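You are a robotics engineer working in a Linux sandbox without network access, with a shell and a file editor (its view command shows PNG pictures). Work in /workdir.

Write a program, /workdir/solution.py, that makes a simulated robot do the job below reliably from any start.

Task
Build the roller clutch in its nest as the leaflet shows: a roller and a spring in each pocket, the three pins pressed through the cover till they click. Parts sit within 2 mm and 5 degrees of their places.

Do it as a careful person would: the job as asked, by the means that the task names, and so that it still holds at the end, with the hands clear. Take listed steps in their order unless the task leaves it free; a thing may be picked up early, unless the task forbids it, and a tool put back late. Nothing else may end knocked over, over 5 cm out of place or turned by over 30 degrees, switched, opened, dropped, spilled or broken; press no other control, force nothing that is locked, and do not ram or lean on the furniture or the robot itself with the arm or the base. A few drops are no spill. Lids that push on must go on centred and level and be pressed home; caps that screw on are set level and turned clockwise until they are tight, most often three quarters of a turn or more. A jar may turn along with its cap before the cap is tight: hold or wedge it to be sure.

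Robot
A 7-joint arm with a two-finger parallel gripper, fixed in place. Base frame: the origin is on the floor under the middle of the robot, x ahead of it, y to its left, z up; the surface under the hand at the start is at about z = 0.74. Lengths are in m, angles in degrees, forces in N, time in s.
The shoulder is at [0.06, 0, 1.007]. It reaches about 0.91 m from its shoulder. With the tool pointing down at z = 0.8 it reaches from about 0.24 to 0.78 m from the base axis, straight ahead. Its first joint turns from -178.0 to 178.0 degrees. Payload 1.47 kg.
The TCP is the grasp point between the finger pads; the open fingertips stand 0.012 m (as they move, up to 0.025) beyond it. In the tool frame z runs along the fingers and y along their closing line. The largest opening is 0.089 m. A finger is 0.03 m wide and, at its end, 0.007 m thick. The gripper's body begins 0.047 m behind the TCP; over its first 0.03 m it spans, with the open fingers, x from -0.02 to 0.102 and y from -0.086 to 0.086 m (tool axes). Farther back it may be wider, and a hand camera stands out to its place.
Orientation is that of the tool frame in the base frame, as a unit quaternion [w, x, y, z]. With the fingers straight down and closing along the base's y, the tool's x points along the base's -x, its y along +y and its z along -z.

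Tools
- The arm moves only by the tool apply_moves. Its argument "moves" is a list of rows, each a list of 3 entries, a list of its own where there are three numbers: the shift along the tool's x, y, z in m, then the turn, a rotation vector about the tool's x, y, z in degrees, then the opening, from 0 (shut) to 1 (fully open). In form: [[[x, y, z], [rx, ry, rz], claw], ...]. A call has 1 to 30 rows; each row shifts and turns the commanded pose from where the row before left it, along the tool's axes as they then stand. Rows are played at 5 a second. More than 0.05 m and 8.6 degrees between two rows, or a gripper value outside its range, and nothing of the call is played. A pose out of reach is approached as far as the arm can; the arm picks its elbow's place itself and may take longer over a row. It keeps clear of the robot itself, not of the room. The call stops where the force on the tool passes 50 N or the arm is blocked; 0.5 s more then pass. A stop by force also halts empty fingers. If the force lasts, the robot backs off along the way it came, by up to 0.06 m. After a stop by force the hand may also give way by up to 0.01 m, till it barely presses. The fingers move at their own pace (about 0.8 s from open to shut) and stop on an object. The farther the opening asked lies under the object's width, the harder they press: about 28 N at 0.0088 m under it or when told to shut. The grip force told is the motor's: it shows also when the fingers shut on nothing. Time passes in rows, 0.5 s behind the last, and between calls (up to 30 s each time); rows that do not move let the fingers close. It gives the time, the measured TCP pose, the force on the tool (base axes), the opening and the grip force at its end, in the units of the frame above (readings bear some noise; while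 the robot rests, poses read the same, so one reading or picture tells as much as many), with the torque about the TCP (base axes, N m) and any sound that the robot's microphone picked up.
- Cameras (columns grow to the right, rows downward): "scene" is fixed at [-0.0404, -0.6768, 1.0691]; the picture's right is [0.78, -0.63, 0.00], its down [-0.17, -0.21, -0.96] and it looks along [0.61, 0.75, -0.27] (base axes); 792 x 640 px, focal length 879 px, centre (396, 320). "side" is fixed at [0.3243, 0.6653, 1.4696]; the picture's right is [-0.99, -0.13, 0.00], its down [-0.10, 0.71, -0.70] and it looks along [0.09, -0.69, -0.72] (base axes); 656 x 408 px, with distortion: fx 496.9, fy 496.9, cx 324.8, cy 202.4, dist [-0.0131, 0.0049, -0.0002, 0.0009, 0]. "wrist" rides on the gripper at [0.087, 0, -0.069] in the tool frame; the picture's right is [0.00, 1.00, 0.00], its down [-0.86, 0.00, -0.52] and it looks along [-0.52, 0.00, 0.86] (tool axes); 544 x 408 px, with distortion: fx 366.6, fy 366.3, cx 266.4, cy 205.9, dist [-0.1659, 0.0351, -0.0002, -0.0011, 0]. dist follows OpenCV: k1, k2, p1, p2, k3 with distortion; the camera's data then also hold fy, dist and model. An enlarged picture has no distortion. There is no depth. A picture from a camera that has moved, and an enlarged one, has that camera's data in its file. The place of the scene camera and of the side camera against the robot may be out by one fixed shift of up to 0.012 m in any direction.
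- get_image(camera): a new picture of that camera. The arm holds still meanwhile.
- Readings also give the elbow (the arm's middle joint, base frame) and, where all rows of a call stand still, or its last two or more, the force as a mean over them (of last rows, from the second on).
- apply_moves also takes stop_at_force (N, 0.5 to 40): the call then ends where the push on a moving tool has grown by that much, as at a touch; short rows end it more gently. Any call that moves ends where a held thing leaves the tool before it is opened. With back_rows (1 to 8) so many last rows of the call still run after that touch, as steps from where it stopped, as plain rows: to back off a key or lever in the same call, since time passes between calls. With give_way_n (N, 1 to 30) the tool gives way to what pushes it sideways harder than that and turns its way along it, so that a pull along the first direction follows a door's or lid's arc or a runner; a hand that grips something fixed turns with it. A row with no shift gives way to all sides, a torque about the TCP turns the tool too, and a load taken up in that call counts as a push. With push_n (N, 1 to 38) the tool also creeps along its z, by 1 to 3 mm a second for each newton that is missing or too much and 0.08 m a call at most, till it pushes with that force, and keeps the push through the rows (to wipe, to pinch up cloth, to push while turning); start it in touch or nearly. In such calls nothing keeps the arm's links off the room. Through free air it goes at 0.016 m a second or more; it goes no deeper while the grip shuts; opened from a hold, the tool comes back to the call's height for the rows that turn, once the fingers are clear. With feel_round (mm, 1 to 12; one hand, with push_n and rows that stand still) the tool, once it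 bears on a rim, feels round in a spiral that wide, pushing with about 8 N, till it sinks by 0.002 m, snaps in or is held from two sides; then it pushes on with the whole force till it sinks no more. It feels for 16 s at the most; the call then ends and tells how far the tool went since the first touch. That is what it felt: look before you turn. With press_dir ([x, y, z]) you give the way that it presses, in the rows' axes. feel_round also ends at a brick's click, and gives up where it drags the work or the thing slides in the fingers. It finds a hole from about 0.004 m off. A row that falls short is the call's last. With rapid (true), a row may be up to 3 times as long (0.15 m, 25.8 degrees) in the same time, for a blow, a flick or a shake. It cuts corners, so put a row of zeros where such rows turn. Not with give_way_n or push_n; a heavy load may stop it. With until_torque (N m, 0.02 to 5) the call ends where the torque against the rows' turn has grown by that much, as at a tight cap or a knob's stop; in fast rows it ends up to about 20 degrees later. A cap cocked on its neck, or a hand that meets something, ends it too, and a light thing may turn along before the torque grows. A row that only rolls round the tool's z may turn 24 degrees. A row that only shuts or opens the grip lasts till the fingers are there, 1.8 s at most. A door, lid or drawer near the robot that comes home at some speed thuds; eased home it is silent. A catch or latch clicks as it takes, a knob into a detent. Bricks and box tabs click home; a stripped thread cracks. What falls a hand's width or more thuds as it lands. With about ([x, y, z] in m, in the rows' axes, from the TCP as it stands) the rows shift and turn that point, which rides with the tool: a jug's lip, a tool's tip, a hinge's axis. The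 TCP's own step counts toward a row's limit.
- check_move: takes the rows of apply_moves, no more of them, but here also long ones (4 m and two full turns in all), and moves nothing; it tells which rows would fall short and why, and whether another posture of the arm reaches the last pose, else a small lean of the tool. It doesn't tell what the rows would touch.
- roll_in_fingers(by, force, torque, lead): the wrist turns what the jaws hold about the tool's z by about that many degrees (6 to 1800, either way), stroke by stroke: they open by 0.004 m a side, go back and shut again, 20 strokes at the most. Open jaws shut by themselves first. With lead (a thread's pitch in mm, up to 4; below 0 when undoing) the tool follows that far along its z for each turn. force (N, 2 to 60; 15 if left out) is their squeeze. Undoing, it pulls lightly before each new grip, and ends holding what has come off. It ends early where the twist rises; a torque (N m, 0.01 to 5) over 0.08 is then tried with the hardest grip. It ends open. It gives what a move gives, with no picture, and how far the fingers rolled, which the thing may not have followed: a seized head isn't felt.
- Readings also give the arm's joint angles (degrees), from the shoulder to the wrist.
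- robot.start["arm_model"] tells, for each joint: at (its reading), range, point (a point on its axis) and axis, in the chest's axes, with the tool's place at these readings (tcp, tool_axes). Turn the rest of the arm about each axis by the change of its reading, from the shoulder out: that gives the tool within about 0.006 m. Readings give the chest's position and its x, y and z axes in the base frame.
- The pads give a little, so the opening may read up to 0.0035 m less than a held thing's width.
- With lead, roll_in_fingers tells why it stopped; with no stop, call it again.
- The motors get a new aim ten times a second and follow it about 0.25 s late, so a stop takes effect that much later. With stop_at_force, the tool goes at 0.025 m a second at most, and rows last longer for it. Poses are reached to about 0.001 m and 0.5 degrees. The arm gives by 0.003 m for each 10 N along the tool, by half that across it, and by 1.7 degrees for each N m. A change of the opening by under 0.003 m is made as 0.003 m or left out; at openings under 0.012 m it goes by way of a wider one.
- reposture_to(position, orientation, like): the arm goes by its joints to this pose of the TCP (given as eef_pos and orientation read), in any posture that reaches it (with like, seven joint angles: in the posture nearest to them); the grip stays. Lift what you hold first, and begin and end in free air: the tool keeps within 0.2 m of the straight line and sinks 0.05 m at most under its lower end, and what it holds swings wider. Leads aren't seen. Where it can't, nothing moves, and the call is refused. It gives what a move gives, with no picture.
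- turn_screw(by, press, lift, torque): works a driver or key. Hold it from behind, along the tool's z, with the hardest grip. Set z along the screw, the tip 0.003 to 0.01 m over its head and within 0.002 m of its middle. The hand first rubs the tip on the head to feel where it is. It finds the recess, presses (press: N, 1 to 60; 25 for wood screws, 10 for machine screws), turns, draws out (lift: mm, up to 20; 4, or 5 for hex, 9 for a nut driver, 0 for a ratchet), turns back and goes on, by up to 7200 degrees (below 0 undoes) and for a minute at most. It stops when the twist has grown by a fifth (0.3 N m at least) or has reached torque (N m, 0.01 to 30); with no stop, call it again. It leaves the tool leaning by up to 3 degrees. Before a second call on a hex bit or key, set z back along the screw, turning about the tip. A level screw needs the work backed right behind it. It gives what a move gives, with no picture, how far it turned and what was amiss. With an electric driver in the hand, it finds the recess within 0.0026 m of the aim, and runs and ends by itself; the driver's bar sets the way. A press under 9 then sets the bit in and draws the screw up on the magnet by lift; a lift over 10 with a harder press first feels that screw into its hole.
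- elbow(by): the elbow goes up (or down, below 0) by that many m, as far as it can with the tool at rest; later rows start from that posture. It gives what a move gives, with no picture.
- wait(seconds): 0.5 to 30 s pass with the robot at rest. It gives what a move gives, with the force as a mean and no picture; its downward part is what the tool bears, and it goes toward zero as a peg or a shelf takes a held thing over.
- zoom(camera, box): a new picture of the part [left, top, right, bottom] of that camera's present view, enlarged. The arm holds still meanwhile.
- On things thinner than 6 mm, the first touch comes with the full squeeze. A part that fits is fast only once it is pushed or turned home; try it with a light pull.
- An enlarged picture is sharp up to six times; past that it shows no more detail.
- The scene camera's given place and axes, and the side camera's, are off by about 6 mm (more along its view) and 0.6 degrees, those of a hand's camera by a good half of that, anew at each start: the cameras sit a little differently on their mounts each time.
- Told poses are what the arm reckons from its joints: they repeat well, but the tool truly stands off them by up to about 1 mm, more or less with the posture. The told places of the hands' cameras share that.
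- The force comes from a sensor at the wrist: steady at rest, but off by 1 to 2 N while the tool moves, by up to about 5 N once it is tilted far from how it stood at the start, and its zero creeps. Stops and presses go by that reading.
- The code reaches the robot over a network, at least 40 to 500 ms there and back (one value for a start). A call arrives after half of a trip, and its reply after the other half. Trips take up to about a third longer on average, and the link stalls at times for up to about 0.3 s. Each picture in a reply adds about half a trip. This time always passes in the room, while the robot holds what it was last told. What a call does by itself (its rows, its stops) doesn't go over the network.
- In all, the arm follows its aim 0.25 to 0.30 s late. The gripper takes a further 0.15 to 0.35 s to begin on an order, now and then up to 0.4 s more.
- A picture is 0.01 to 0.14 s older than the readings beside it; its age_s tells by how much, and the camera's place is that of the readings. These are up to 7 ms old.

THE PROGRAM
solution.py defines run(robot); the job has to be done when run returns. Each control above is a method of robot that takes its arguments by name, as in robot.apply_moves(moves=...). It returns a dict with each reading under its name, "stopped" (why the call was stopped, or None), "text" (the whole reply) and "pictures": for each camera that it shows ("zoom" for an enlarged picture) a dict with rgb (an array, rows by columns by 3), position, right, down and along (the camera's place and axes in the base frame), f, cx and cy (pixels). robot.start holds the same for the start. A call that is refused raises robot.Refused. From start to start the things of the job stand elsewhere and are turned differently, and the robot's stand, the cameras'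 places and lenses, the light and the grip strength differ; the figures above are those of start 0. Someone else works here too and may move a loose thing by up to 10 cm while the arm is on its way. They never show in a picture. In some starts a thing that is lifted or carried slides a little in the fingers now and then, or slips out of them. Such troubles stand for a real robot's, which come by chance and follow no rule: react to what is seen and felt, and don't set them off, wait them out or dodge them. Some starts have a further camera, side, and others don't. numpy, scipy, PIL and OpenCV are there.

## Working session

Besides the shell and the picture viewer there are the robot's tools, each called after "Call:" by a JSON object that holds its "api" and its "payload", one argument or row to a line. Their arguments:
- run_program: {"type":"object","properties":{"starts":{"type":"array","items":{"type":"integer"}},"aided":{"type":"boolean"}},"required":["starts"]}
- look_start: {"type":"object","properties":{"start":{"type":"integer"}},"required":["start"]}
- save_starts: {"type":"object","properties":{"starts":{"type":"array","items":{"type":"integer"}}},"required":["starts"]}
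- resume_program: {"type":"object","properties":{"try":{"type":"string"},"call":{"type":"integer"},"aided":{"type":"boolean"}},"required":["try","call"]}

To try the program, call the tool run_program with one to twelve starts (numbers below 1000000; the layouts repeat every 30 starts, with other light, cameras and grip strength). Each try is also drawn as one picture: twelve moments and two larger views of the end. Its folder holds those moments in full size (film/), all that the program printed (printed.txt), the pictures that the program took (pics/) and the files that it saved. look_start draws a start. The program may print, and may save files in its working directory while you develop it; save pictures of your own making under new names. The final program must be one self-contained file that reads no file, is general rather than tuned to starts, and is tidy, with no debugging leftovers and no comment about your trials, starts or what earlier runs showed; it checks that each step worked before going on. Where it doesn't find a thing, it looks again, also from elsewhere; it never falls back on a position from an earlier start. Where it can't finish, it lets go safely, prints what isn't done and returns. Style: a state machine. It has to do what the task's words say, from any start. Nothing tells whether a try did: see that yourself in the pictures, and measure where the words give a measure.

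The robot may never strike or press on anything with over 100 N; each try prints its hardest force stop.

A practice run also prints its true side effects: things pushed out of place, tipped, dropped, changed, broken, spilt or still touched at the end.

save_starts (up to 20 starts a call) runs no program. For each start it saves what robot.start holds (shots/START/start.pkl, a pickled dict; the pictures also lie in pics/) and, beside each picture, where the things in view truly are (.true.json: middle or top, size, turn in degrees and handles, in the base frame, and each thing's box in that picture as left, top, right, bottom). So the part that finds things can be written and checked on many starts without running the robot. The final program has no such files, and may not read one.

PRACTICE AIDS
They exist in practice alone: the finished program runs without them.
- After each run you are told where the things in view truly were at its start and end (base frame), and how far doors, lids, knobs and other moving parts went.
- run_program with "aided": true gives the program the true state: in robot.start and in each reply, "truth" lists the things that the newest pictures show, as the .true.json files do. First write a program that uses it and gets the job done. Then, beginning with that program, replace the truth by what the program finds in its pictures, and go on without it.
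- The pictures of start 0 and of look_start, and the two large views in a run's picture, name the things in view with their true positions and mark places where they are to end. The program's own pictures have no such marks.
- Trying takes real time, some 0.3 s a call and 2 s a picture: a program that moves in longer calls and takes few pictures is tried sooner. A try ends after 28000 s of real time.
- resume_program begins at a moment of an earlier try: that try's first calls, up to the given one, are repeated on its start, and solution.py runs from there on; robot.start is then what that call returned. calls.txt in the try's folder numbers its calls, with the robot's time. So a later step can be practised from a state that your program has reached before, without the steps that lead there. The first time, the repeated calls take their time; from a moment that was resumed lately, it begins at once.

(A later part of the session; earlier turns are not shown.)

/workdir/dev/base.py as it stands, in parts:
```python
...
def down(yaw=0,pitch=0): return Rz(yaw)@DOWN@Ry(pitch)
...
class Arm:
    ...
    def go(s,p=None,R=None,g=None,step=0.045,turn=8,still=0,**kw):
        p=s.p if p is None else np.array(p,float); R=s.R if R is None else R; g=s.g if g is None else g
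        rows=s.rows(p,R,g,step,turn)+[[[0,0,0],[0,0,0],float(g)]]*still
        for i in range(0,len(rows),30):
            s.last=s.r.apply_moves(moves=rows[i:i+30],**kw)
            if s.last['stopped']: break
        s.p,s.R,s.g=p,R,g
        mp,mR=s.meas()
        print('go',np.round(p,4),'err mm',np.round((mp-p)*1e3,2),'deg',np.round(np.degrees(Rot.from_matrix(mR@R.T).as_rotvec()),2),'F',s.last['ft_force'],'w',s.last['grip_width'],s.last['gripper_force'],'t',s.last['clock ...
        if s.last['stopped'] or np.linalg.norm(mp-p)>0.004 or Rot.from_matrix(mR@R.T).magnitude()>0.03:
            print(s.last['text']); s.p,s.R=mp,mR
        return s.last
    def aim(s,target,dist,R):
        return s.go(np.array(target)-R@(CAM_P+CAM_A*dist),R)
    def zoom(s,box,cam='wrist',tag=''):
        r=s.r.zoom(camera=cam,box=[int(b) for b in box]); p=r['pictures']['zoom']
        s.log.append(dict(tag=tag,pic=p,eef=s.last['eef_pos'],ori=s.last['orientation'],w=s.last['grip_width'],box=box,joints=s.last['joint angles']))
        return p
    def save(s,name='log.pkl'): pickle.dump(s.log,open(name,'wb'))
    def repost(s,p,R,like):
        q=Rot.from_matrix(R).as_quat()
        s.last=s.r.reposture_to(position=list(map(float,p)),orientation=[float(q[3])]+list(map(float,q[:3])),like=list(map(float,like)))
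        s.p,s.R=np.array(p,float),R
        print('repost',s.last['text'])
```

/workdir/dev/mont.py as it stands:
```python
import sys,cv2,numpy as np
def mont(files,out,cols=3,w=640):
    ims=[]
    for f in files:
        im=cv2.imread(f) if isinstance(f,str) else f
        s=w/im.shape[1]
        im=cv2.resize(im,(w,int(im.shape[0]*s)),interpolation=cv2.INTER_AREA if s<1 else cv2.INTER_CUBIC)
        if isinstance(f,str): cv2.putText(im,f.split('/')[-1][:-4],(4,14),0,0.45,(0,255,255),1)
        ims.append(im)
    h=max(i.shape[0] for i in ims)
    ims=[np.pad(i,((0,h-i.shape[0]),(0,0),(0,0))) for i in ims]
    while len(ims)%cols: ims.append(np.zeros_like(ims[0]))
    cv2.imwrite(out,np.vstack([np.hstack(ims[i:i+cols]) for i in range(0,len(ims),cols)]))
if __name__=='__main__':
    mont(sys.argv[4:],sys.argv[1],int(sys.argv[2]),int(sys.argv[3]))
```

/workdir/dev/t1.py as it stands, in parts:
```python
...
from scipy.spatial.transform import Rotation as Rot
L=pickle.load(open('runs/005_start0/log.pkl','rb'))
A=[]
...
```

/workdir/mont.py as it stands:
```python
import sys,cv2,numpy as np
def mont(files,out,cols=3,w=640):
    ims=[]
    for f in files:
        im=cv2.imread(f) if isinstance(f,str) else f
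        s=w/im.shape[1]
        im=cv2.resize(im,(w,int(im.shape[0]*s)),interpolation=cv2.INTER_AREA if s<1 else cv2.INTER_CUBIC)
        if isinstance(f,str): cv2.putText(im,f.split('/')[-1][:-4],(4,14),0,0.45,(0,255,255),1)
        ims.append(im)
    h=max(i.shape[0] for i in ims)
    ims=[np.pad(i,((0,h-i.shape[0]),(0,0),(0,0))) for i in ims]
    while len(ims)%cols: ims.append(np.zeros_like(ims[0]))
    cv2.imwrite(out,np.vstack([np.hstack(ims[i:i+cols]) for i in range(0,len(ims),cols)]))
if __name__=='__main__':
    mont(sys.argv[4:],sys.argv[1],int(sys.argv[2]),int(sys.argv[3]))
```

View /workdir/pics/a.png

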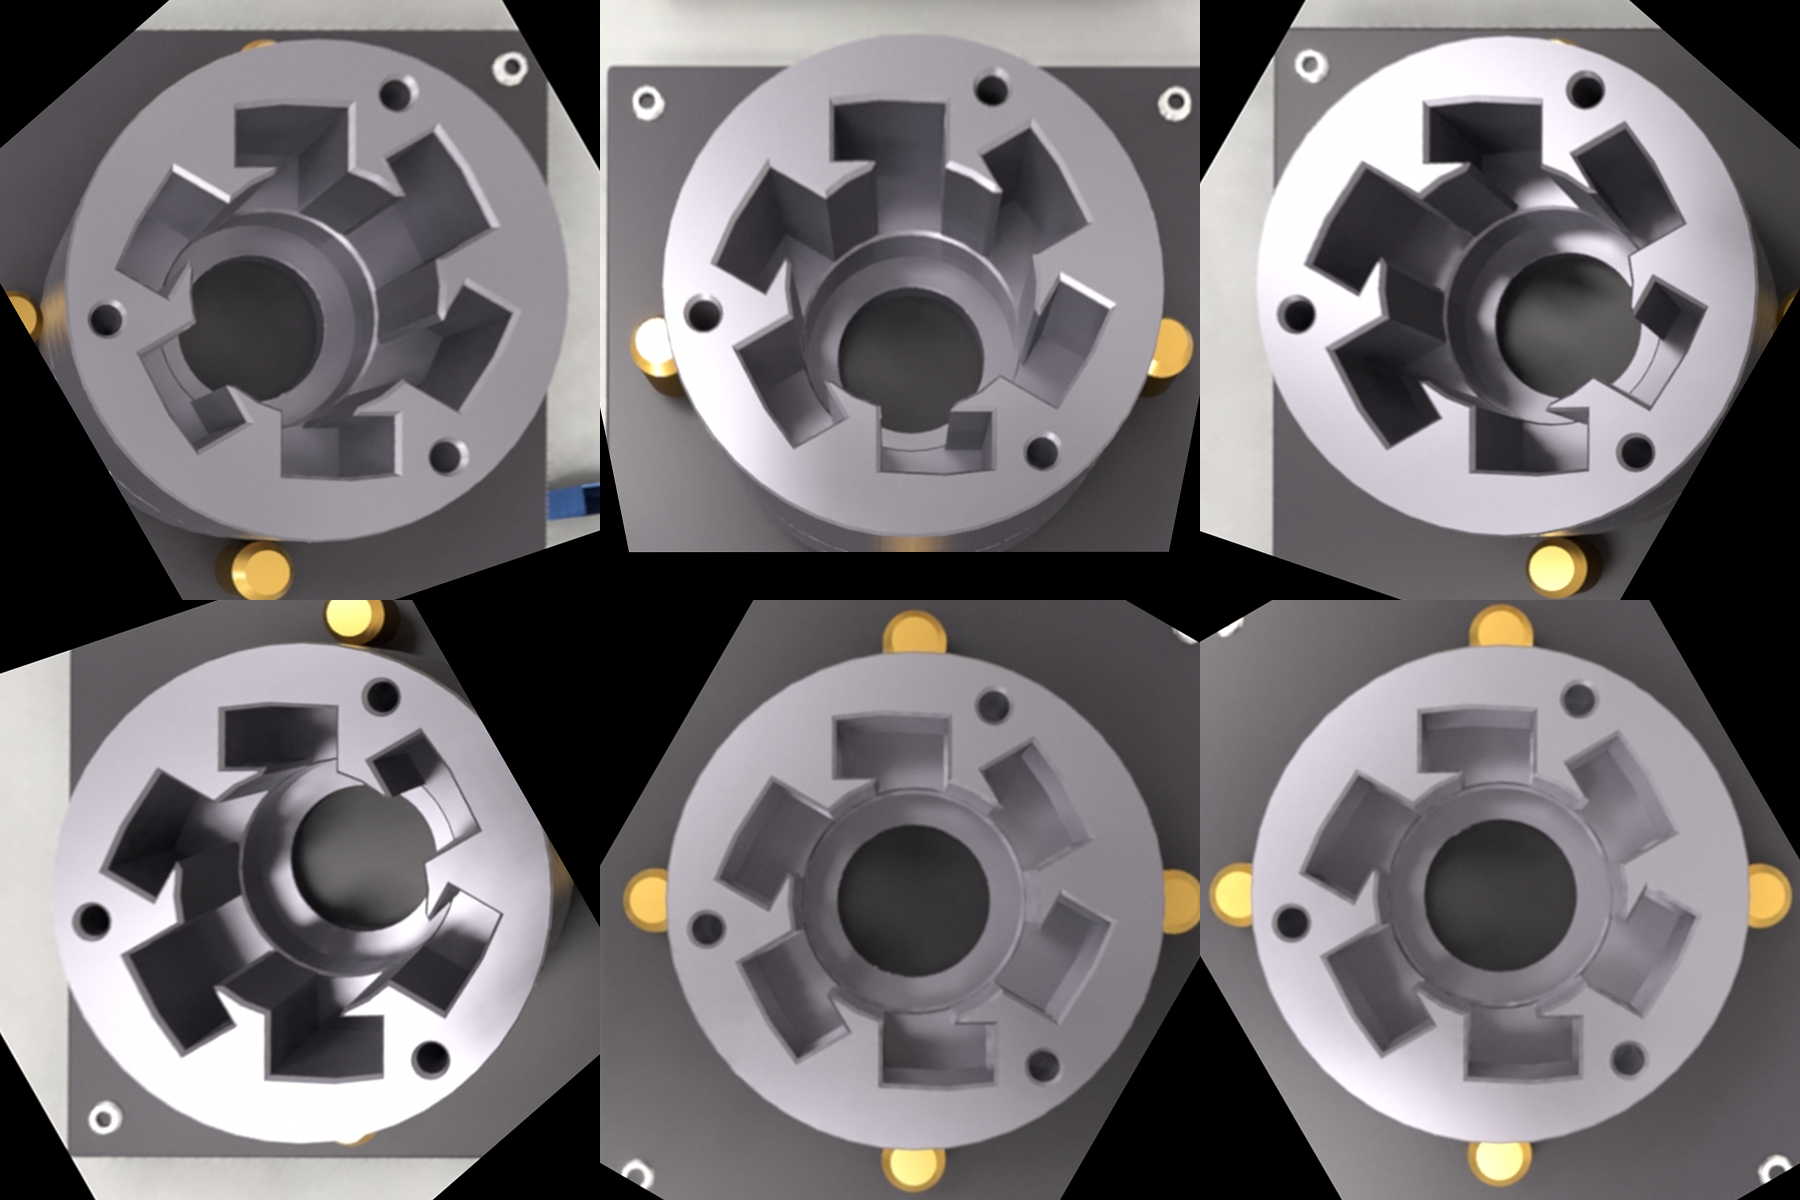

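```bash
cd /workdir; cat > dev/fit0.py <<'E'
import pickle,numpy as np,cv2
from scipy.spatial.transform import Rotation as Rot
from scipy.optimize import least_squares
from mont import mont
np.set_printoptions(precision=3,suppress=True,linewidth=150)
class V:
    def __init__(s,w):
        s.w=w; s.p=np.array(w['position'])*1e3; s.R=Rot.from_matrix(np.stack([w['right'],w['down'],w['along']],1)).as_matrix()
        s.f=w['f']; s.c=np.array([w['cx'],w['cy']])-0.5
        s.im=cv2.GaussianBlur(w['rgb'].astype('f4'),(0,0),0.7)
    def proj(s,P):
        q=(P-s.p)@s.R; return q[...,:2]/q[...,2:]*s.f+s.c
    def moved(s,x,base=None):
        import copy
        o=copy.copy(s); o.p=s.p+s.R@x[:3]; o.R=s.R@Rot.from_rotvec(np.radians(x[3:])).as_matrix(); return o
    def rect(s,M,c,z,half,res):
        g=np.arange(-half,half+res/2,res); X,Y=np.meshgrid(g,-g)
        P=np.stack([X,Y,0*X+z],-1)@M.T+c
        u=s.proj(P).astype('f4'); return cv2.remap(s.w['rgb'][...,::-1],u[...,0],u[...,1],cv2.INTER_CUBIC)
    def match(s,P,T,rng):
        u=s.proj(P); t=s.proj(P+0.01*T)-u; t/=np.linalg.norm(t,axis=1,keepdims=True); n=np.c_[t[:,1],-t[:,0]]
        k=np.arange(-rng-1,rng+1.01,0.5); pr=0
        for a in (-1.5,0,1.5):
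            q=(u[:,None]+n[:,None]*k[None,:,None]+a*t[:,None]).astype('f4')
            pr=pr+cv2.remap(s.im,q[...,0],q[...,1],cv2.INTER_LINEAR,borderMode=cv2.BORDER_REPLICATE)/3
        g=np.linalg.norm(pr[:,2:]-pr[:,:-2],axis=2); k=k[1:-1]
        pk=(g[:,1:-1]>g[:,:-2])&(g[:,1:-1]>=g[:,2:])
        sc=np.where(pk,np.minimum(g[:,1:-1],10)*np.exp(-(k[1:-1]/rng)**2),0); i=sc.argmax(1)+1; r=np.arange(len(u))
        a,b,c=g[r,i-1],g[r,i],g[r,i+1]; d=k[i]+0.25*(a-c)/np.minimum(a-2*b+c,-1e-6)
        h,w=s.im.shape[:2]
        ok=(sc.max(1)>1.5)&(u>3).all(1)&(u[:,0]<w-4)&(u[:,1]<h-4)
        return u+n*d[:,None],n,ok*np.minimum(b,10)/10
def circ(r,z,n,c=(0,0)):
    a=np.arange(n)*2*np.pi/n; return np.c_[c[0]+r*np.cos(a),c[1]+r*np.sin(a),0*a+z],np.c_[-np.sin(a),np.cos(a),0*a]
def seg(a,b,n):
    a,b=np.array(a,float),np.array(b,float); t=(np.arange(n)+1)/(n+1); return a+t[:,None]*(b-a),np.tile((b-a)/np.linalg.norm(b-a),(n,1))
def Rz(a): return Rot.from_euler('z',a,degrees=True).as_matrix()
def cat(L): return np.vstack([l[0] for l in L]),np.vstack([l[1] for l in L])
E
cat > dev/t2.py <<'E'
from fit0 import *
L=pickle.load(open('runs/005_start0/log.pkl','rb'))
Vs=[V(l['pic']) for l in L[:10]]
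def model(g):
    R,t0,t1,ra,rb,rc,tb,lip,pr,pa,hr=g
    S=[circ(R,0,120)]
    pk=cat([seg((rc,t0,0),(25,t0,0),10),seg((rc,t0,0),(rb,tb,0),8),seg((rb,tb,0),(ra,t1,0),8),seg((ra,t1,0),(lip,t1,0),10),seg((lip,t1,0),(lip,9.5,0),5)])
    for k in range(6): S.append((pk[0]@Rz(60*k).T,pk[1]@Rz(60*k).T))
    for k in range(3):
        a=np.radians(pa+120*k); S.append(circ(hr,0,24,(pr*np.cos(a),pr*np.sin(a))))
    return cat(S)
g=np.array([50,-7.2,16.5,37.5,38.7,37.9,4,25,42.5,-22,3.9])
H=np.array([567.,17.5,785.,90])
xs=np.zeros((10,6))
def world(g,H):
    P,T=model(g); M=Rz(H[3]); return P@M.T+H[:3],T@M.T
# coarse shift per view
P,T=world(g,H)
for i,v in enumerate(Vs):
    gm=np.sqrt(sum(cv2.Sobel(v.im,-1,a,1-a)**2 for a in (0,1)).sum(2)); gm=cv2.GaussianBlur(np.minimum(gm,80),(0,0),1)
    best=max(((cv2.remap(gm,*v.moved(np.array([a,b,c,0,0,0])).proj(P).astype('f4').T[:,None],1).sum(),a,b,c) for a in np.arange(-5,5,.4) for b in np.arange(-5,5,.4) for c in (-3,0,3)))
    xs[i,:3]=best[1:]
print(xs)
for it,rng in enumerate((4,3,2.5,2,1.5,1.5,1.5)):
    P,T=world(g,H); M=[v.moved(x).match(P,T,rng) for v,x in zip(Vs,xs)]
    def res(z):
        gg=np.r_[50,z[:10]]; P,_=world(gg,H); x=z[10:].reshape(10,6)
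        return np.concatenate([((v.moved(xi).proj(P)-m[0])*m[1]).sum(1)*m[2] for v,xi,m in zip(Vs,x,M)]+[z[10:]*0.05])
    r=least_squares(res,np.r_[g[1:],xs.ravel()],loss='cauchy',f_scale=0.4,max_nfev=8)
    g=np.r_[50,r.x[:10]]; xs=r.x[10:].reshape(10,6); print(g,np.median(abs(r.fun)))
print(xs)
pickle.dump((g,H,xs),open('dev/h.pkl','wb'))
for z in (0,):
    acc=0
    for v,x in zip(Vs,xs):
        for k in range(6):
            im=v.moved(x).rect(Rz(H[3]+60*k),H[:3]+Rz(H[3]+60*k)@[33,0,0],z,22,0.05).astype('f4')
            acc=acc+np.minimum(np.sqrt(sum(cv2.Sobel(im,-1,a,1-a)**2 for a in (0,1)).sum(2)),25)
    a0=acc
acc=0
for v,x in zip(Vs,xs):
    for k in range(6):
        im=v.moved(x).rect(Rz(H[3]+60*k),H[:3]+Rz(H[3]+60*k)@[33,0,0],-1,22,0.05).astype('f4')
        acc=acc+np.minimum(np.sqrt(sum(cv2.Sobel(im,-1,a,1-a)**2 for a in (0,1)).sum(2)),25)
out=[]
for a in (a0,acc):
    a=cv2.cvtColor((a/a.max()*255).astype('u1'),cv2.COLOR_GRAY2BGR)
    for r in range(15,55,5):
        u=int((r-11)/0.05); cv2.line(a,(u,0),(u,880),(0,90,0),1); cv2.putText(a,str(r),(u,12),0,.5,(0,255,0))
    for t in range(-20,21,5):
        u=int((22-t)/0.05); cv2.line(a,(0,u),(880,u),(0,90,0),1); cv2.putText(a,str(t),(0,u),0,.5,(0,255,0))
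    out.append(a)
cv2.imwrite('pics/a.png',np.hstack(out))
E
rm pics/a.png; time python3 dev/t2.py
```

```text
[[-0.2 -3.  -3.   0.   0.   0. ]
 [ 2.2 -2.6 -3.   0.   0.   0. ]
 [ 3.  -0.6 -3.   0.   0.   0. ]
 [ 1.4  0.2  0.   0.   0.   0. ]
 [-0.6 -0.2  0.   0.   0.   0. ]
 [-1.4 -1.8  0.   0.   0.   0. ]
 [-1.  -2.2 -3.   0.   0.   0. ]
 [ 1.4  0.2 -3.   0.   0.   0. ]
 [ 2.2 -3.  -3.   0.   0.   0. ]
 [ 1.8 -2.2 -3.   0.   0.   0. ]]
[ 50.     -7.38   16.96   37.496  38.447  37.722   4.245  24.573  42.589 -22.148   3.88 ] 0.4202931365882111
[ 50.     -7.395  16.779  37.445  38.439  37.686   4.374  24.47   42.548 -22.118   3.895] 0.21997813557849352
[ 50.     -7.332  16.778  37.253  38.324  37.664   6.384  24.374  42.427 -22.037   3.897] 0.13164647775922186
[ 50.     -7.335  16.774  37.225  38.302  37.657   6.597  24.376  42.424 -22.044   3.898] 0.12205389590361287
[ 50.     -7.338  16.773  37.228  38.304  37.657   6.602  24.379  42.423 -22.047   3.899] 0.11849740039404243
[ 50.     -7.335  16.775  37.226  38.304  37.659   6.61   24.377  42.425 -22.044   3.899] 0.12080447692432009
[ 50.     -7.337  16.774  37.228  38.304  37.657   6.606  24.378  42.423 -22.045   3.9  ] 0.12115596788704147
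[[-0.545 -2.843 -1.644  0.126  0.054 -0.052]
 [ 1.647 -2.986 -1.634 -0.034  0.137 -0.008]
 [ 2.835 -0.939 -1.089 -0.023  0.014 -0.092]
 [ 1.929  0.546 -0.24   0.065 -0.151 -0.165]
 [ 0.005  0.351  0.018  0.172 -0.197 -0.198]
 [-1.348 -1.17  -0.944  0.251 -0.039 -0.091]
 [-0.98  -0.882 -0.924  0.369 -0.065 -0.101]
 [ 1.732 -0.354 -0.944 -0.155 -0.106 -0.1  ]
 [ 1.195 -3.191 -0.82   0.011  0.326 -0.092]
 [ 1.825 -2.27  -2.417 -0.027  0.034 -0.026]]
real	0m9.114s
user	0m11.487s
sys	0m0.819s
```

View /workdir/pics/a.png

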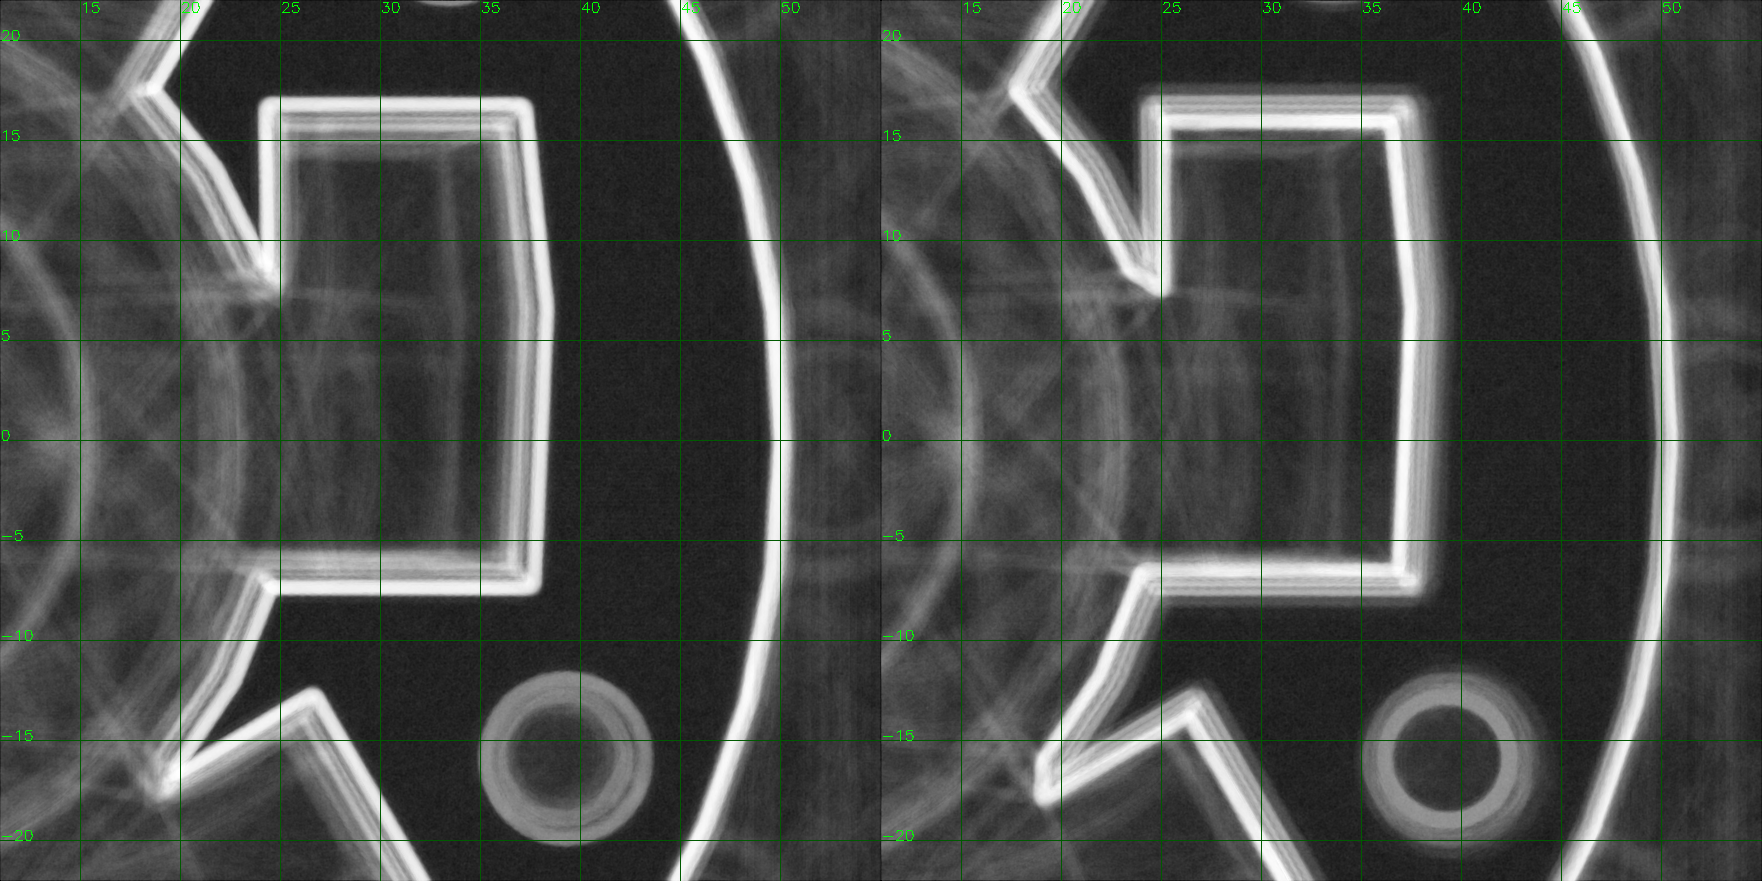

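```bash
cd /workdir; cat > dev/t3.py <<'E'
from fit0 import *
L=pickle.load(open('runs/005_start0/log.pkl','rb'))
Vs=[V(l['pic']) for l in L[:10]]
g,H,xs=pickle.load(open('dev/h.pkl','rb'))
# housing pose in each camera
P0=np.array([[50,0,0],[0,50,0],[-50,0,0],[0,-50,0.]])
Q=[(P0@Rz(H[3]).T+H[:3]-v.moved(x).p)@v.moved(x).R for v,x in zip(Vs,xs)]
def res(z,idx,fs):
    s=z[12] if fs else 1
    W=s*P0@Rot.from_euler('xyz',[z[10],z[11],z[9]],degrees=True).as_matrix().T+z[6:9]
    return np.concatenate([((s*Q[i])@Vs[i].moved(z[:6]).R.T+Vs[i].moved(z[:6]).p-W).ravel() for i in idx]+[z[:3]/3*0.3,z[3:6]/0.3*0.3])
for idx,fs in ((range(10),1),(range(10),0),(range(6),0),([0,2,4],0),([6,7,8,9,1],0)):
    r=least_squares(res,np.r_[np.zeros(6),H,0,0,1],args=(idx,fs)); print(r.x,r.fun.std())
    if fs: print(r.fun[:-6].reshape(-1,4,3).mean(1))
    if len(idx)==10 and not fs: X=r.x[:6]; HH=r.x[6:10]
pickle.dump((X,HH),open('dev/x.pkl','wb'))
# radial profiles of the round parts from the top views, by height sweep across three views
def sweep(ids,c,zs,rs,name):
    vs=[V(L[i]['pic']).moved(X) for i in ids]
    a=np.arange(90)*2*np.pi/90
    def prof(v,c,z,rs):
        P=np.stack([c[0]+rs[:,None]*np.cos(a),c[1]+rs[:,None]*np.sin(a),z+0*rs[:,None]*a],-1)
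        u=v.proj(P).astype('f4'); im=cv2.remap(v.im,u[...,0],u[...,1],1,borderMode=cv2.BORDER_REPLICATE)
        return np.minimum(np.linalg.norm(np.gradient(im,axis=0),axis=2),3).mean(1)
    return vs,prof
from scipy.optimize import minimize
out=[]
for name,ids,c,z0,r0,rmax,zmax in (('roller',(10,11,12),(433,10),759,5,8,28),('ring',(19,20,21),(715,169),748,23,27,12),('race',(22,23,24),(394,75),774,19.5,27,38),('cover',(25,26,27),(355,-223),757,24.5,53,20),('pin',(28,29,30),(502,-225),765,5,8,28),('housing',(0,1,2,3,4,5,9),HH[:2],785,50,53,48)):
    vs,prof=sweep(ids,c,0,0,name); img=0
    for v in vs:
        if name=='housing': cc=min(((np.linalg.norm(v.p-u.moved(X).p),i) for i,u in enumerate(Vs)))[1]; v=Vs[cc].moved(xs[cc]); c2=H[:2]
        else:
            rr=np.arange(r0*.6,r0*1.25,0.08)
            f=lambda q:-(prof(v,q,z0,rr)**3).sum()
            c2=min(((f(np.array(c)+[a,b]),c[0]+a,c[1]+b) for a in np.arange(-3,3,.25) for b in np.arange(-3,3,.25)))[1:]
            c2=minimize(f,c2,method='Nelder-Mead',options=dict(initial_simplex=np.array(c2)+[[0,0],[.1,0],[0,.1]])).x; print(name,c2)
        rs=np.arange(0,rmax,0.05); zs=np.arange(738,740+zmax,0.05)
        img=img+np.array([prof(v,c2,z,rs) for z in zs[::-1]])
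    a=cv2.cvtColor((img/img.max()*255).astype('u1'),cv2.COLOR_GRAY2BGR)
    from scipy.ndimage import maximum_filter
    pk=np.argwhere((img==maximum_filter(img,(25,9)))&(img>0.35*img.max()))
    print(name,[(round(float(rs[j]),2),round(float(zs[::-1][i]-740),2),round(float(img[i,j]/len(vs)),2)) for i,j in pk])
E
time python3 dev/t3.py
```

```text
[  0.509  -1.396  -1.019   0.09    0.062  -0.228 568.323  19.145 784.586  90.147  -0.182   0.072   1.003] 0.17961359642298785
[[-0.242  0.247  0.335]
 [ 0.018 -0.03   0.159]
 [ 0.121  0.049 -0.408]
 [-0.071  0.003 -0.318]
 [-0.069 -0.029  0.176]
 [ 0.096  0.039  0.26 ]
 [ 0.024 -0.192  0.021]
 [-0.022 -0.136 -0.011]
 [ 0.259 -0.101  0.122]
 [-0.115  0.15  -0.336]]
[  0.507  -1.375  -0.588   0.092   0.062  -0.227 568.318  19.138 784.605  90.147  -0.182   0.073   1.   ] 0.18062408582414674
[  0.85   -1.101  -0.997   0.102  -0.062  -0.059 568.3    19.179 785.093  89.947  -0.136   0.079   1.   ] 0.18257812224713596
[  0.857  -1.069  -1.037   0.088  -0.073  -0.067 568.261  19.222 785.164  89.944  -0.131   0.056   1.   ] 0.19750951324727367
[  0.581  -1.481  -0.668   0.061   0.051  -0.201 568.337  19.051 784.689  90.111  -0.233   0.063   1.   ] 0.14202851760004412
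roller [433.161   9.107]
roller [432.638   9.534]
roller [432.672   8.802]
roller [(5.05, 27.75, 1.12), (5.85, 26.75, 1.23), (5.0, 26.1, 1.22), (5.9, 25.8, 1.19), (0.15, 25.15, 1.14), (5.1, 25.05, 1.19), (5.95, 24.15, 1.19), (0.2, 22.75, 1.11), (5.9, 20.75, 1.57), (5.2, 19.9, 2.16), (5.3, 19.15, 2.32), (6.0, 18.35, 2.3), (4.0, 16.5, 0.94), (3.75, 16.15, 0.94), (5.35, 15.6, 1.47), (2.85, 15.35, 0.91), (0.2, 15.1, 1.13), (2.45, 14.95, 0.93), (0.65, 14.75, 0.96), (1.65, 14.0, 1.11), (0.25, 13.65, 1.35), (2.35, 13.5, 1.03), (2.75, 13.15, 1.01), (0.8, 13.1, 1.38), (5.4, 13.0, 1.36), (0.15, 12.35, 1.01), (2.15, 12.1, 0.9), (2.5, 11.8, 0.87), (2.8, 11.7, 0.84), (0.85, 11.65, 1.0), (5.45, 10.95, 1.42), (6.25, 10.5, 1.56), (5.45, 9.45, 1.37), (6.35, 8.8, 1.51), (5.5, 8.3, 1.31), (6.35, 8.0, 1.49), (5.65, 6.25, 1.28), (6.45, 5.3, 1.42), (7.65, 3.8, 0.95), (7.95, 3.8, 0.93), (5.7, 3.35, 1.23), (6.55, 1.15, 2.01), (5.8, 0.05, 2.02)]
ring [715.623 168.986]
ring [715.373 168.157]
ring [715.283 168.658]
ring [(17.65, 11.95, 1.27), (15.95, 10.2, 1.35), (23.85, 9.55, 1.48), (23.2, 8.8, 2.42), (17.5, 8.05, 2.95), (24.05, 7.75, 2.78), (24.35, 7.65, 2.77), (16.6, 7.0, 1.23), (23.45, 6.7, 1.65), (26.6, 5.1, 1.15), (14.15, 4.85, 1.23), (26.95, 4.75, 1.17), (13.6, 4.35, 1.29), (18.2, 4.15, 1.31), (14.4, 3.65, 1.35), (23.5, 3.65, 1.08), (25.9, 3.25, 1.23), (16.15, 2.2, 1.16), (24.35, 2.0, 1.94), (18.3, 1.85, 1.36), (17.6, 1.15, 2.14)]
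race [393.85  74.45]
race [393.77   74.067]
race [393.65  74.25]
race [(16.7, 37.75, 1.5), (21.45, 37.7, 1.49), (0.0, 37.05, 1.22), (14.3, 37.0, 1.63), (0.45, 36.95, 1.21), (22.1, 36.85, 1.3), (20.65, 36.8, 1.54), (21.65, 36.6, 1.34), (19.3, 36.4, 1.81), (16.9, 36.3, 1.75), (15.95, 34.95, 1.08), (19.55, 34.9, 2.48), (17.95, 34.85, 2.67), (22.35, 34.6, 1.49), (14.5, 34.35, 1.14), (21.85, 34.2, 1.67), (17.1, 34.0, 2.94), (21.1, 33.5, 2.59), (14.55, 33.45, 1.13), (19.75, 33.45, 1.75), (17.85, 33.25, 2.25), (0.0, 32.4, 1.15), (0.35, 32.35, 1.16), (19.75, 31.8, 2.21), (0.05, 31.7, 1.15), (0.35, 31.65, 1.14), (14.75, 31.05, 1.53), (22.2, 30.95, 1.63), (21.35, 30.85, 1.75), (18.45, 30.8, 1.58), (22.9, 30.35, 1.63), (22.3, 30.3, 1.63), (17.5, 30.05, 1.51), (18.5, 29.85, 1.57), (14.9, 29.3, 1.42), (23.05, 28.9, 1.57), (22.6, 28.8, 1.62), (17.55, 28.7, 1.53), (14.95, 27.95, 1.49), (22.7, 27.55, 1.46), (21.8, 26.6, 1.48), (18.75, 26.05, 1.31), (15.15, 25.75, 1.47), (20.8, 25.7, 1.53), (22.9, 25.6, 1.45), (17.95, 25.1, 1.28), (22.1, 25.0, 1.45), (23.55, 24.75, 1.45), (23.1, 24.35, 1.5), (15.25, 24.3, 1.42), (18.95, 24.3, 1.34), (23.65, 23.95, 1.46), (22.35, 23.7, 1.46), (23.2, 23.4, 1.5), (18.05, 23.35, 1.29), (19.05, 23.1, 1.3), (22.4, 22.7, 1.46), (23.75, 22.7, 1.55), (18.1, 22.35, 1.3), (19.15, 22.2, 1.3), (23.3, 22.2, 1.56), (15.45, 21.75, 1.87), (24.8, 21.3, 1.04), (18.3, 21.05, 1.31), (16.35, 20.95, 1.12), (19.25, 20.85, 1.32), (0.1, 20.8, 1.89), (16.8, 20.8, 1.2), (21.15, 20.55, 1.93), (23.55, 20.35, 2.15), (17.25, 19.9, 1.24), (24.15, 19.85, 2.26), (23.8, 19.4, 2.22), (15.65, 19.3, 1.25), (22.9, 18.3, 1.89), (18.6, 18.2, 1.91), (15.75, 17.95, 1.24), (19.6, 17.85, 1.85), (0.4, 16.15, 1.17), (21.55, 16.1, 2.13), (15.95, 15.65, 1.27), (18.8, 15.6, 1.46), (19.85, 15.3, 1.67), (23.3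, 14.75, 1.56), (24.85, 14.55, 1.48), (18.9, 14.4, 1.55), (0.3, 14.1, 1.2), (24.2, 14.1, 1.55), (16.15, 13.05, 1.36), (25.05, 12.85, 1.51), (19.05, 12.3, 1.47), (16.2, 11.85, 1.4), (0.25, 11.65, 1.1), (22.25, 11.0, 1.39), (16.35, 10.65, 1.38), (23.85, 9.9, 1.41), (19.35, 9.75, 1.32), (20.35, 9.5, 1.26), (22.35, 9.25, 1.33), (25.55, 8.85, 1.36), (16.5, 8.75, 1.46), (19.35, 8.75, 1.29), (20.5, 8.5, 1.27), (22.45, 8.5, 1.34), (25.05, 8.2, 1.33), (0.35, 7.55, 1.23), (19.55, 7.45, 1.3), (24.15, 7.3, 1.37), (25.2, 7.15, 1.33), (20.65, 6.7, 1.25), (19.65, 6.05, 1.31), (20.75, 5.9, 1.27), (24.3, 5.8, 1.37), (22.85, 5.35, 1.32), (20.8, 5.25, 1.27), (16.75, 4.95, 1.25), (19.85, 3.9, 1.23), (26.15, 3.9, 1.65), (16.9, 3.7, 1.27), (25.7, 3.65, 1.7), (20.95, 3.35, 1.24), (23.05, 3.1, 1.37), (24.7, 2.3, 1.85), (17.1, 1.85, 1.41), (21.15, 1.25, 1.19), (20.05, 0.95, 1.2), (26.55, 0.55, 1.3), (17.2, 0.5, 1.23), (20.2, 0.15, 1.2), (23.45, -0.4, 1.87), (17.25, -1.15, 1.2), (26.8, -1.5, 1.23), (0.3, -1.75, 1.18), (0.65, -2.0, 1.03), (20.35, -2.0, 1.26), (21.5, -2.0, 1.37)]
cover [ 355.096 -223.859]
cover [ 354.478 -223.583]
cover [ 354.679 -223.855]
cover [(27.35, 19.95, 1.29), (46.3, 19.8, 1.18), (19.55, 19.4, 1.84), (19.8, 19.05, 1.83), (46.7, 18.95, 1.19), (28.3, 17.25, 1.87), (47.3, 17.15, 1.18), (21.65, 17.0, 3.0), (21.7, 17.0, 3.0), (21.65, 16.9, 3.0), (21.7, 16.9, 3.0), (21.75, 16.9, 3.0), (27.85, 16.65, 2.11), (20.15, 15.3, 1.73), (47.9, 14.15, 1.21), (22.55, 12.45, 1.38), (48.25, 12.25, 1.24), (28.5, 11.5, 1.55), (29.05, 11.25, 1.36), (22.7, 10.95, 1.48), (17.05, 10.35, 1.16), (28.5, 10.1, 1.55), (17.9, 9.7, 1.07), (28.75, 9.7, 1.54), (29.3, 9.4, 1.4), (23.0, 9.1, 1.41), (22.65, 8.6, 1.42), (19.3, 8.25, 1.21), (28.8, 7.65, 1.52), (20.8, 7.5, 2.11), (49.85, 6.35, 2.75), (20.95, 6.1,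 2.17), (29.9, 5.3, 1.11), (22.8, 5.25, 1.91), (29.3, 4.4, 1.26), (23.0, 4.05, 1.86), (23.4, 3.7, 1.86), (29.65, 2.65, 1.25), (30.4, 2.0, 1.08), (50.65, 2.0, 1.69), (21.5, 1.25, 1.87), (51.1, 0.6, 1.6), (30.1, -0.0, 1.37), (21.7, -0.6, 1.25), (23.7, -0.95, 1.69), (30.2, -1.7, 1.45), (31.0, -2.0, 1.28)]
pin [ 502.858 -225.87 ]
pin [ 502.352 -226.207]
pin [ 502.264 -225.751]
pin [(5.75, 26.7, 1.57), (5.05, 26.1, 2.61), (6.1, 25.05, 2.92), (5.2, 24.2, 1.63), (0.0, 20.5, 1.12), (5.3, 19.6, 1.66), (0.1, 18.3, 1.08), (5.35, 18.15, 1.72), (6.15, 17.55, 2.48), (5.35, 16.4, 2.34), (6.2, 13.95, 1.55), (0.0, 12.3, 1.18), (6.55, 11.15, 1.41), (0.0, 10.35, 1.48), (5.45, 10.0, 1.31), (5.5, 7.95, 1.39), (6.6, 6.8, 1.5), (6.5, 5.2, 1.57), (5.6, 4.05, 1.7), (6.6, 2.7, 1.46), (3.45, 1.7, 1.35), (2.35, -0.25, 1.24), (6.75, -0.35, 1.29), (5.75, -0.6, 1.35), (1.75, -0.9, 1.23), (6.85, -1.15, 1.29), (0.9, -1.6, 1.43), (0.0, -2.0, 1.89)]
housing [(22.5, 47.7, 1.01), (35.6, 47.5, 1.02), (1.55, 46.35, 1.21), (49.95, 44.95, 2.75), (25.75, 44.75, 1.55), (38.25, 44.7, 1.64), (50.5, 44.45, 2.77), (0.05, 44.2, 1.98), (25.1, 43.9, 1.65), (26.05, 42.8, 1.32), (27.6, 42.45, 1.08), (26.95, 40.5, 1.24), (27.3, 40.4, 1.22), (26.3, 38.15, 1.11), (18.7, 34.6, 1.1), (24.9, 34.2, 1.04), (20.55, 32.15, 1.46), (20.9, 31.6, 1.45), (21.45, 30.85, 1.47), (22.7, 28.5, 1.75), (22.4, 27.75, 1.69), (23.65, 26.0, 1.59), (18.8, 25.85, 1.02), (23.9, 25.6, 1.59), (25.35, 24.65, 1.96), (24.6, 24.25, 2.04), (25.1, 23.55, 2.02), (20.5, 23.3, 1.11), (26.25, 23.05, 1.38), (26.5, 22.1, 1.4), (19.4, 21.75, 1.04), (22.8, 19.8, 1.07), (23.3, 19.1, 1.01), (28.35, 18.1, 1.29), (24.45, 17.2, 1.22), (17.4, 16.75, 2.46), (21.55, 16.65, 0.99), (21.35, 15.8, 0.99), (30.8, 14.95, 1.01), (16.2, 13.65, 1.04), (17.6, 13.2, 1.06), (19.8, 12.1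, 1.52), (19.4, 9.95, 1.17), (21.1, 9.9, 1.13), (22.5, 7.95, 1.03), (22.85, 7.15, 1.02), (23.4, 6.3, 1.04), (23.75, 6.0, 1.06), (39.35, 2.65, 1.0)]
real	0m49.156s
user	0m49.255s
sys	0m0.080s
```

```bash
cd /workdir; cat > dev/e3.py <<'E'
def tip(w): return 0.059098+0.061+0.055*np.sqrt(1-((w/2-0.009)/0.055)**2)-0.150
def run(robot):
    a=Arm(robot)
    H=np.array([0.5683,0.0191,0.785])
    a.repost([0.5,0,0.95],down(90),[0,0,0,100,0,80,90])
    a.go([0.66,0.0,0.90],down(25,-20),still=3)
    p=a.zoom([0,0,544,408],tag='leaf')
    a.go([0.68,-0.10,0.88],down(10,-25),still=3)
    p=a.zoom([0,0,544,408],tag='leaf')
    for cx,cy in ((266,206),(186,206),(346,206),(266,280),(186,280),(346,280),(266,130),(186,130)):
        a.zoom([cx-50,cy-38,cx+50,cy+38],tag='leaf')
    def pick(P,yaw,w,ztip,off=0,squeeze=0.0):
        R=down(yaw); P=np.array(P)-R[:,0]*off
        a.go(a.p*[1,1,0]+[0,0,0.88],R)
        a.go([P[0],P[1],0.88],R,g=(w+0.014)/0.089)
        a.go([P[0],P[1],ztip+tip(w)+0.012],still=1)
        a.go([P[0],P[1],ztip+tip(w)],stop_at_force=6)
        a.go(g=squeeze,still=3)
        a.go(a.p+[0,0,0.02],step=0.01)
        a.go(a.p+[0,0,0.06],still=1)
        a.zoom([266-100,204,266+100,354],tag='held')
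    def place(P,yaw,w,ztip,off=0,F=5):
        R=down(yaw); P=np.array(P)-R[:,0]*off
        a.go([P[0],P[1],0.85],R)
        a.go([P[0],P[1],ztip+tip(w)+0.028],still=2)
        a.zoom([266-136,170,266+136,374],tag='above')
        a.go([P[0],P[1],ztip+tip(w)],stop_at_force=F)
        a.zoom([266-136,170,266+136,374],tag='in')
        a.go(g=(w+0.006)/0.089,still=3)
        a.go(a.p+[0,0,0.02],step=0.01)
        a.go([H[0],H[1],0.86],g=1,still=2)
        a.zoom([266-136,206-102,266+136,206+102],tag='after')
    pick((0.7154,0.1686,0),60,0.048,0.7440)
    place(H,90,0.048,0.7857)
    pick((0.3938,0.0743,0),90,0.042,0.7625)
    place(H,90,0.042,0.7865)
    ang=90.1; e=Rz(ang)
    pick((0.4328,0.0092,0),90,0.012,0.7515,off=-0.007)
    place(H+e@[0.0305,0,0],ang+180,0.012,0.786,off=-0.007)
    pick((0.3950,0.0203,0),-19+180,0.0074,0.7515,off=-0.007)
    place(H+e@[0.031,0.0113,0],ang+180,0.0074,0.786,off=-0.007)
    a.aim(H+e@[0.031,0.005,0],0.18,down(270,31)); a.go(still=2)
    a.zoom([266-45,206-34,266+45,206+34],tag='after')
    a.save()
E
sed -i "s/,s.last\['stopped'\],s.last\['joint angles'\])/,s.last['stopped'],s.last.get('sound',''))/" dev/base.py
cat dev/base.py dev/e3.py > solution.py
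```

```text
(no output)
```

Call:
{"api": "run_program", "payload": {
  "starts": [0],
  "aided": true
}}

```text
start 0: the program ran to its end; ended at 95 s after 84 calls; force stops 0; side effects: none; picture: runs/006_start0/film.png
truly, at the start (base frame, m): clutch roller middle [0.317, 0.222, 0.749], turned -149.0 degrees; accordion spring middle [0.376, 0.159, 0.749], turned 69.0 degrees; clutch roller middle [0.413, -0.085, 0.749], turned -8.0 degrees; accordion spring middle [0.438, 0.256, 0.749], turned 114.0 degrees; clutch roller middle [0.704, -0.021, 0.749], turned -51.0 degrees; accordion spring middle [0.446, 0.115, 0.749], turned -172.0 degrees; clutch roller middle [0.433, 0.01, 0.749], turned 178.0 degrees; accordion spring middle [0.373, 0.315, 0.749], turned -97.0 degrees; clutch roller middle [0.417, -0.019, 0.749], turned -21.0 degrees; accordion spring middle [0.395, 0.021, 0.749], turned -19.0 degrees; clutch roller middle [0.697, 0.079, 0.749], turned 12.0 degrees; accordion spring middle [0.661, -0.02, 0.745], turned -173.0 degrees; bronze thrust ring middle [0.715, 0.169, 0.744], turned -180.0 degrees; inner race middle [0.394, 0.075, 0.757], turned 84.0 degrees; clutch cover middle [0.355, -0.223, 0.748], turned -12.0 degrees; locking pin middle [0.502, -0.225, 0.752], turned 108.0 degrees
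truly, at the end (base frame, m): clutch roller middle [0.317, 0.222, 0.749], turned -149.0 degrees; accordion spring middle [0.376, 0.159, 0.749], turned 69.0 degrees; clutch roller middle [0.413, -0.085, 0.749], turned -8.0 degrees; accordion spring middle [0.438, 0.256, 0.749], turned 114.0 degrees; clutch roller middle [0.704, -0.021, 0.749], turned -51.0 degrees; accordion spring middle [0.446, 0.115, 0.749], turned -172.0 degrees; clutch roller middle [0.541, 0.033, 0.773], turned 42.0 degrees; accordion spring middle [0.373, 0.315, 0.749], turned -97.0 degrees; clutch roller middle [0.417, -0.019, 0.749], turned -21.0 degrees; accordion spring middle [0.435, 0.033, 0.749], turned -48.0 degrees; clutch roller middle [0.697, 0.079, 0.749], turned 12.0 degrees; accordion spring middle [0.661, -0.02, 0.745], turned -173.0 degrees; bronze thrust ring middle [0.568, 0.02, 0.76], turned -149.0 degrees; inner race middle [0.568, 0.02, 0.781], turned 84.0 degrees; clutch cover middle [0.355, -0.223, 0.748], turned -12.0 degrees; locking pin middle [0.502, -0.225, 0.752], turned 108.0 degrees
 0.0, 0.0], [0.0, 1.0, 0.0], [0.0, 0.0, 1.0]]
go [0.5569 0.0571 0.8108] err mm [-114.03  -31.98   42.36] deg [0. 0. 0.] F [-0.8, 0.2, 0.2] w 0.0087 28.0 t 88.4 None 
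clock: 88.4
eef_pos: [0.4429, 0.0251, 0.8532]
orientation: [-0.004, 0.405, 0.914, -0.001]
ft_force: [-0.8, 0.2, 0.2]
ft_torque: [-0.02, -0.12, 0.0]
grip_width: 0.0087
gripper_force: 28.0
joint angles: [-102.6, -115.4, 64.1, 135.9, 90.7, 126.0, 175.5]
elbow: [0.1658, 0.2582, 0.902]
out of reach, approached as far as the arm can: row 1 (row 1: joint 2, 7 at its end (1 is at the shoulder); short by 0.039 m and 0.0 degrees)
joints allow a turn about the tool's z of: [0.0, -350.0]
chest position: [-0.0001, -0.0001, 1.007]
chest axes: [[1.0, 0.0, 0.0], [0.0, 1.0, 0.0], [0.0, 0.0, 1.0]]
go [0.4429 0.0251 0.8532] err mm [-0.1  0.1  0.1] deg [0. 0. 0.] F [-0.7, 0.2, 0.2] w 0.0137 0.2 t 90.2 None 
go [0.4429 0.0251 0.8732] err mm [-0.1 -0.1  0.4] deg [ 0.1  -0.05 -0.  ] F [-0.6, 0.2, 0.0] w 0.0137 0.1 t 91.5 None 
go [0.5683 0.0191 0.86  ] err mm [-104.4    4.6   10.6] deg [0.2  0.16 0.62] F [-0.8, 0.2, 0.0] w 0.0887 0.1 t 92.9 None 
clock: 92.9
eef_pos: [0.4639, 0.0237, 0.8706]
orientation: [-0.006, 0.4, 0.916, 0.0]
ft_force: [-0.8, 0.2, 0.0]
ft_torque: [-0.04, -0.12, 0.01]
grip_width: 0.0887
gripper_force: 0.1
joint angles: [-109.3, -115.7, 59.3, 130.5, 91.8, 129.7, 175.1]
elbow: [0.1938, 0.245, 0.9039]
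out of reach, approached as far as the arm can: row 1 (row 1: joint 2, 7 at its end (1 is at the shoulder); short by 0.021 m and 0.0 degrees)
joints allow a turn about the tool's z of: [0.0, -350.0]
chest position: [-0.0001, -0.0001, 1.007]
chest axes: [[1.0, 0.0, 0.0], [0.0, 1.0, 0.0], [0.0, 0.0, 1.0]]
go [0.5632 0.0116 0.861 ] err mm [-99.35  12.06   9.55] deg [-29.03 -11.09  41.87] F [-0.5, 0.2, 0.0] w 0.0887 0.1 t 94.0 None 
clock: 94.0
eef_pos: [0.4639, 0.0237, 0.8706]
orientation: [-0.006, 0.4, 0.916, 0.0]
ft_force: [-0.5, 0.2, 0.0]
ft_torque: [-0.04, -0.08, 0.01]
grip_width: 0.0887
gripper_force: 0.1
joint angles: [-109.3, -115.7, 59.3, 130.5, 91.8, 129.7, 175.1]
elbow: [0.1938, 0.245, 0.9039]
out of reach, approached as far as the arm can: row 1 (row 1: joint 2, 7 at its end (1 is at the shoulder); short by 0.014 m and 7.0 degrees)
joints allow a turn about the tool's z of: [0.0, -350.0]
chest position: [-0.0001, -0.0001, 1.007]
chest axes: [[1.0, 0.0, 0.0], [0.0, 1.0, 0.0], [0.0, 0.0, 1.0]]
go [0.4639 0.0237 0.8706] err mm [0. 0. 0.] deg [0. 0. 0.] F [-0.5, 0.2, 0.0] w 0.0887 0.0 t 95.2 None
```

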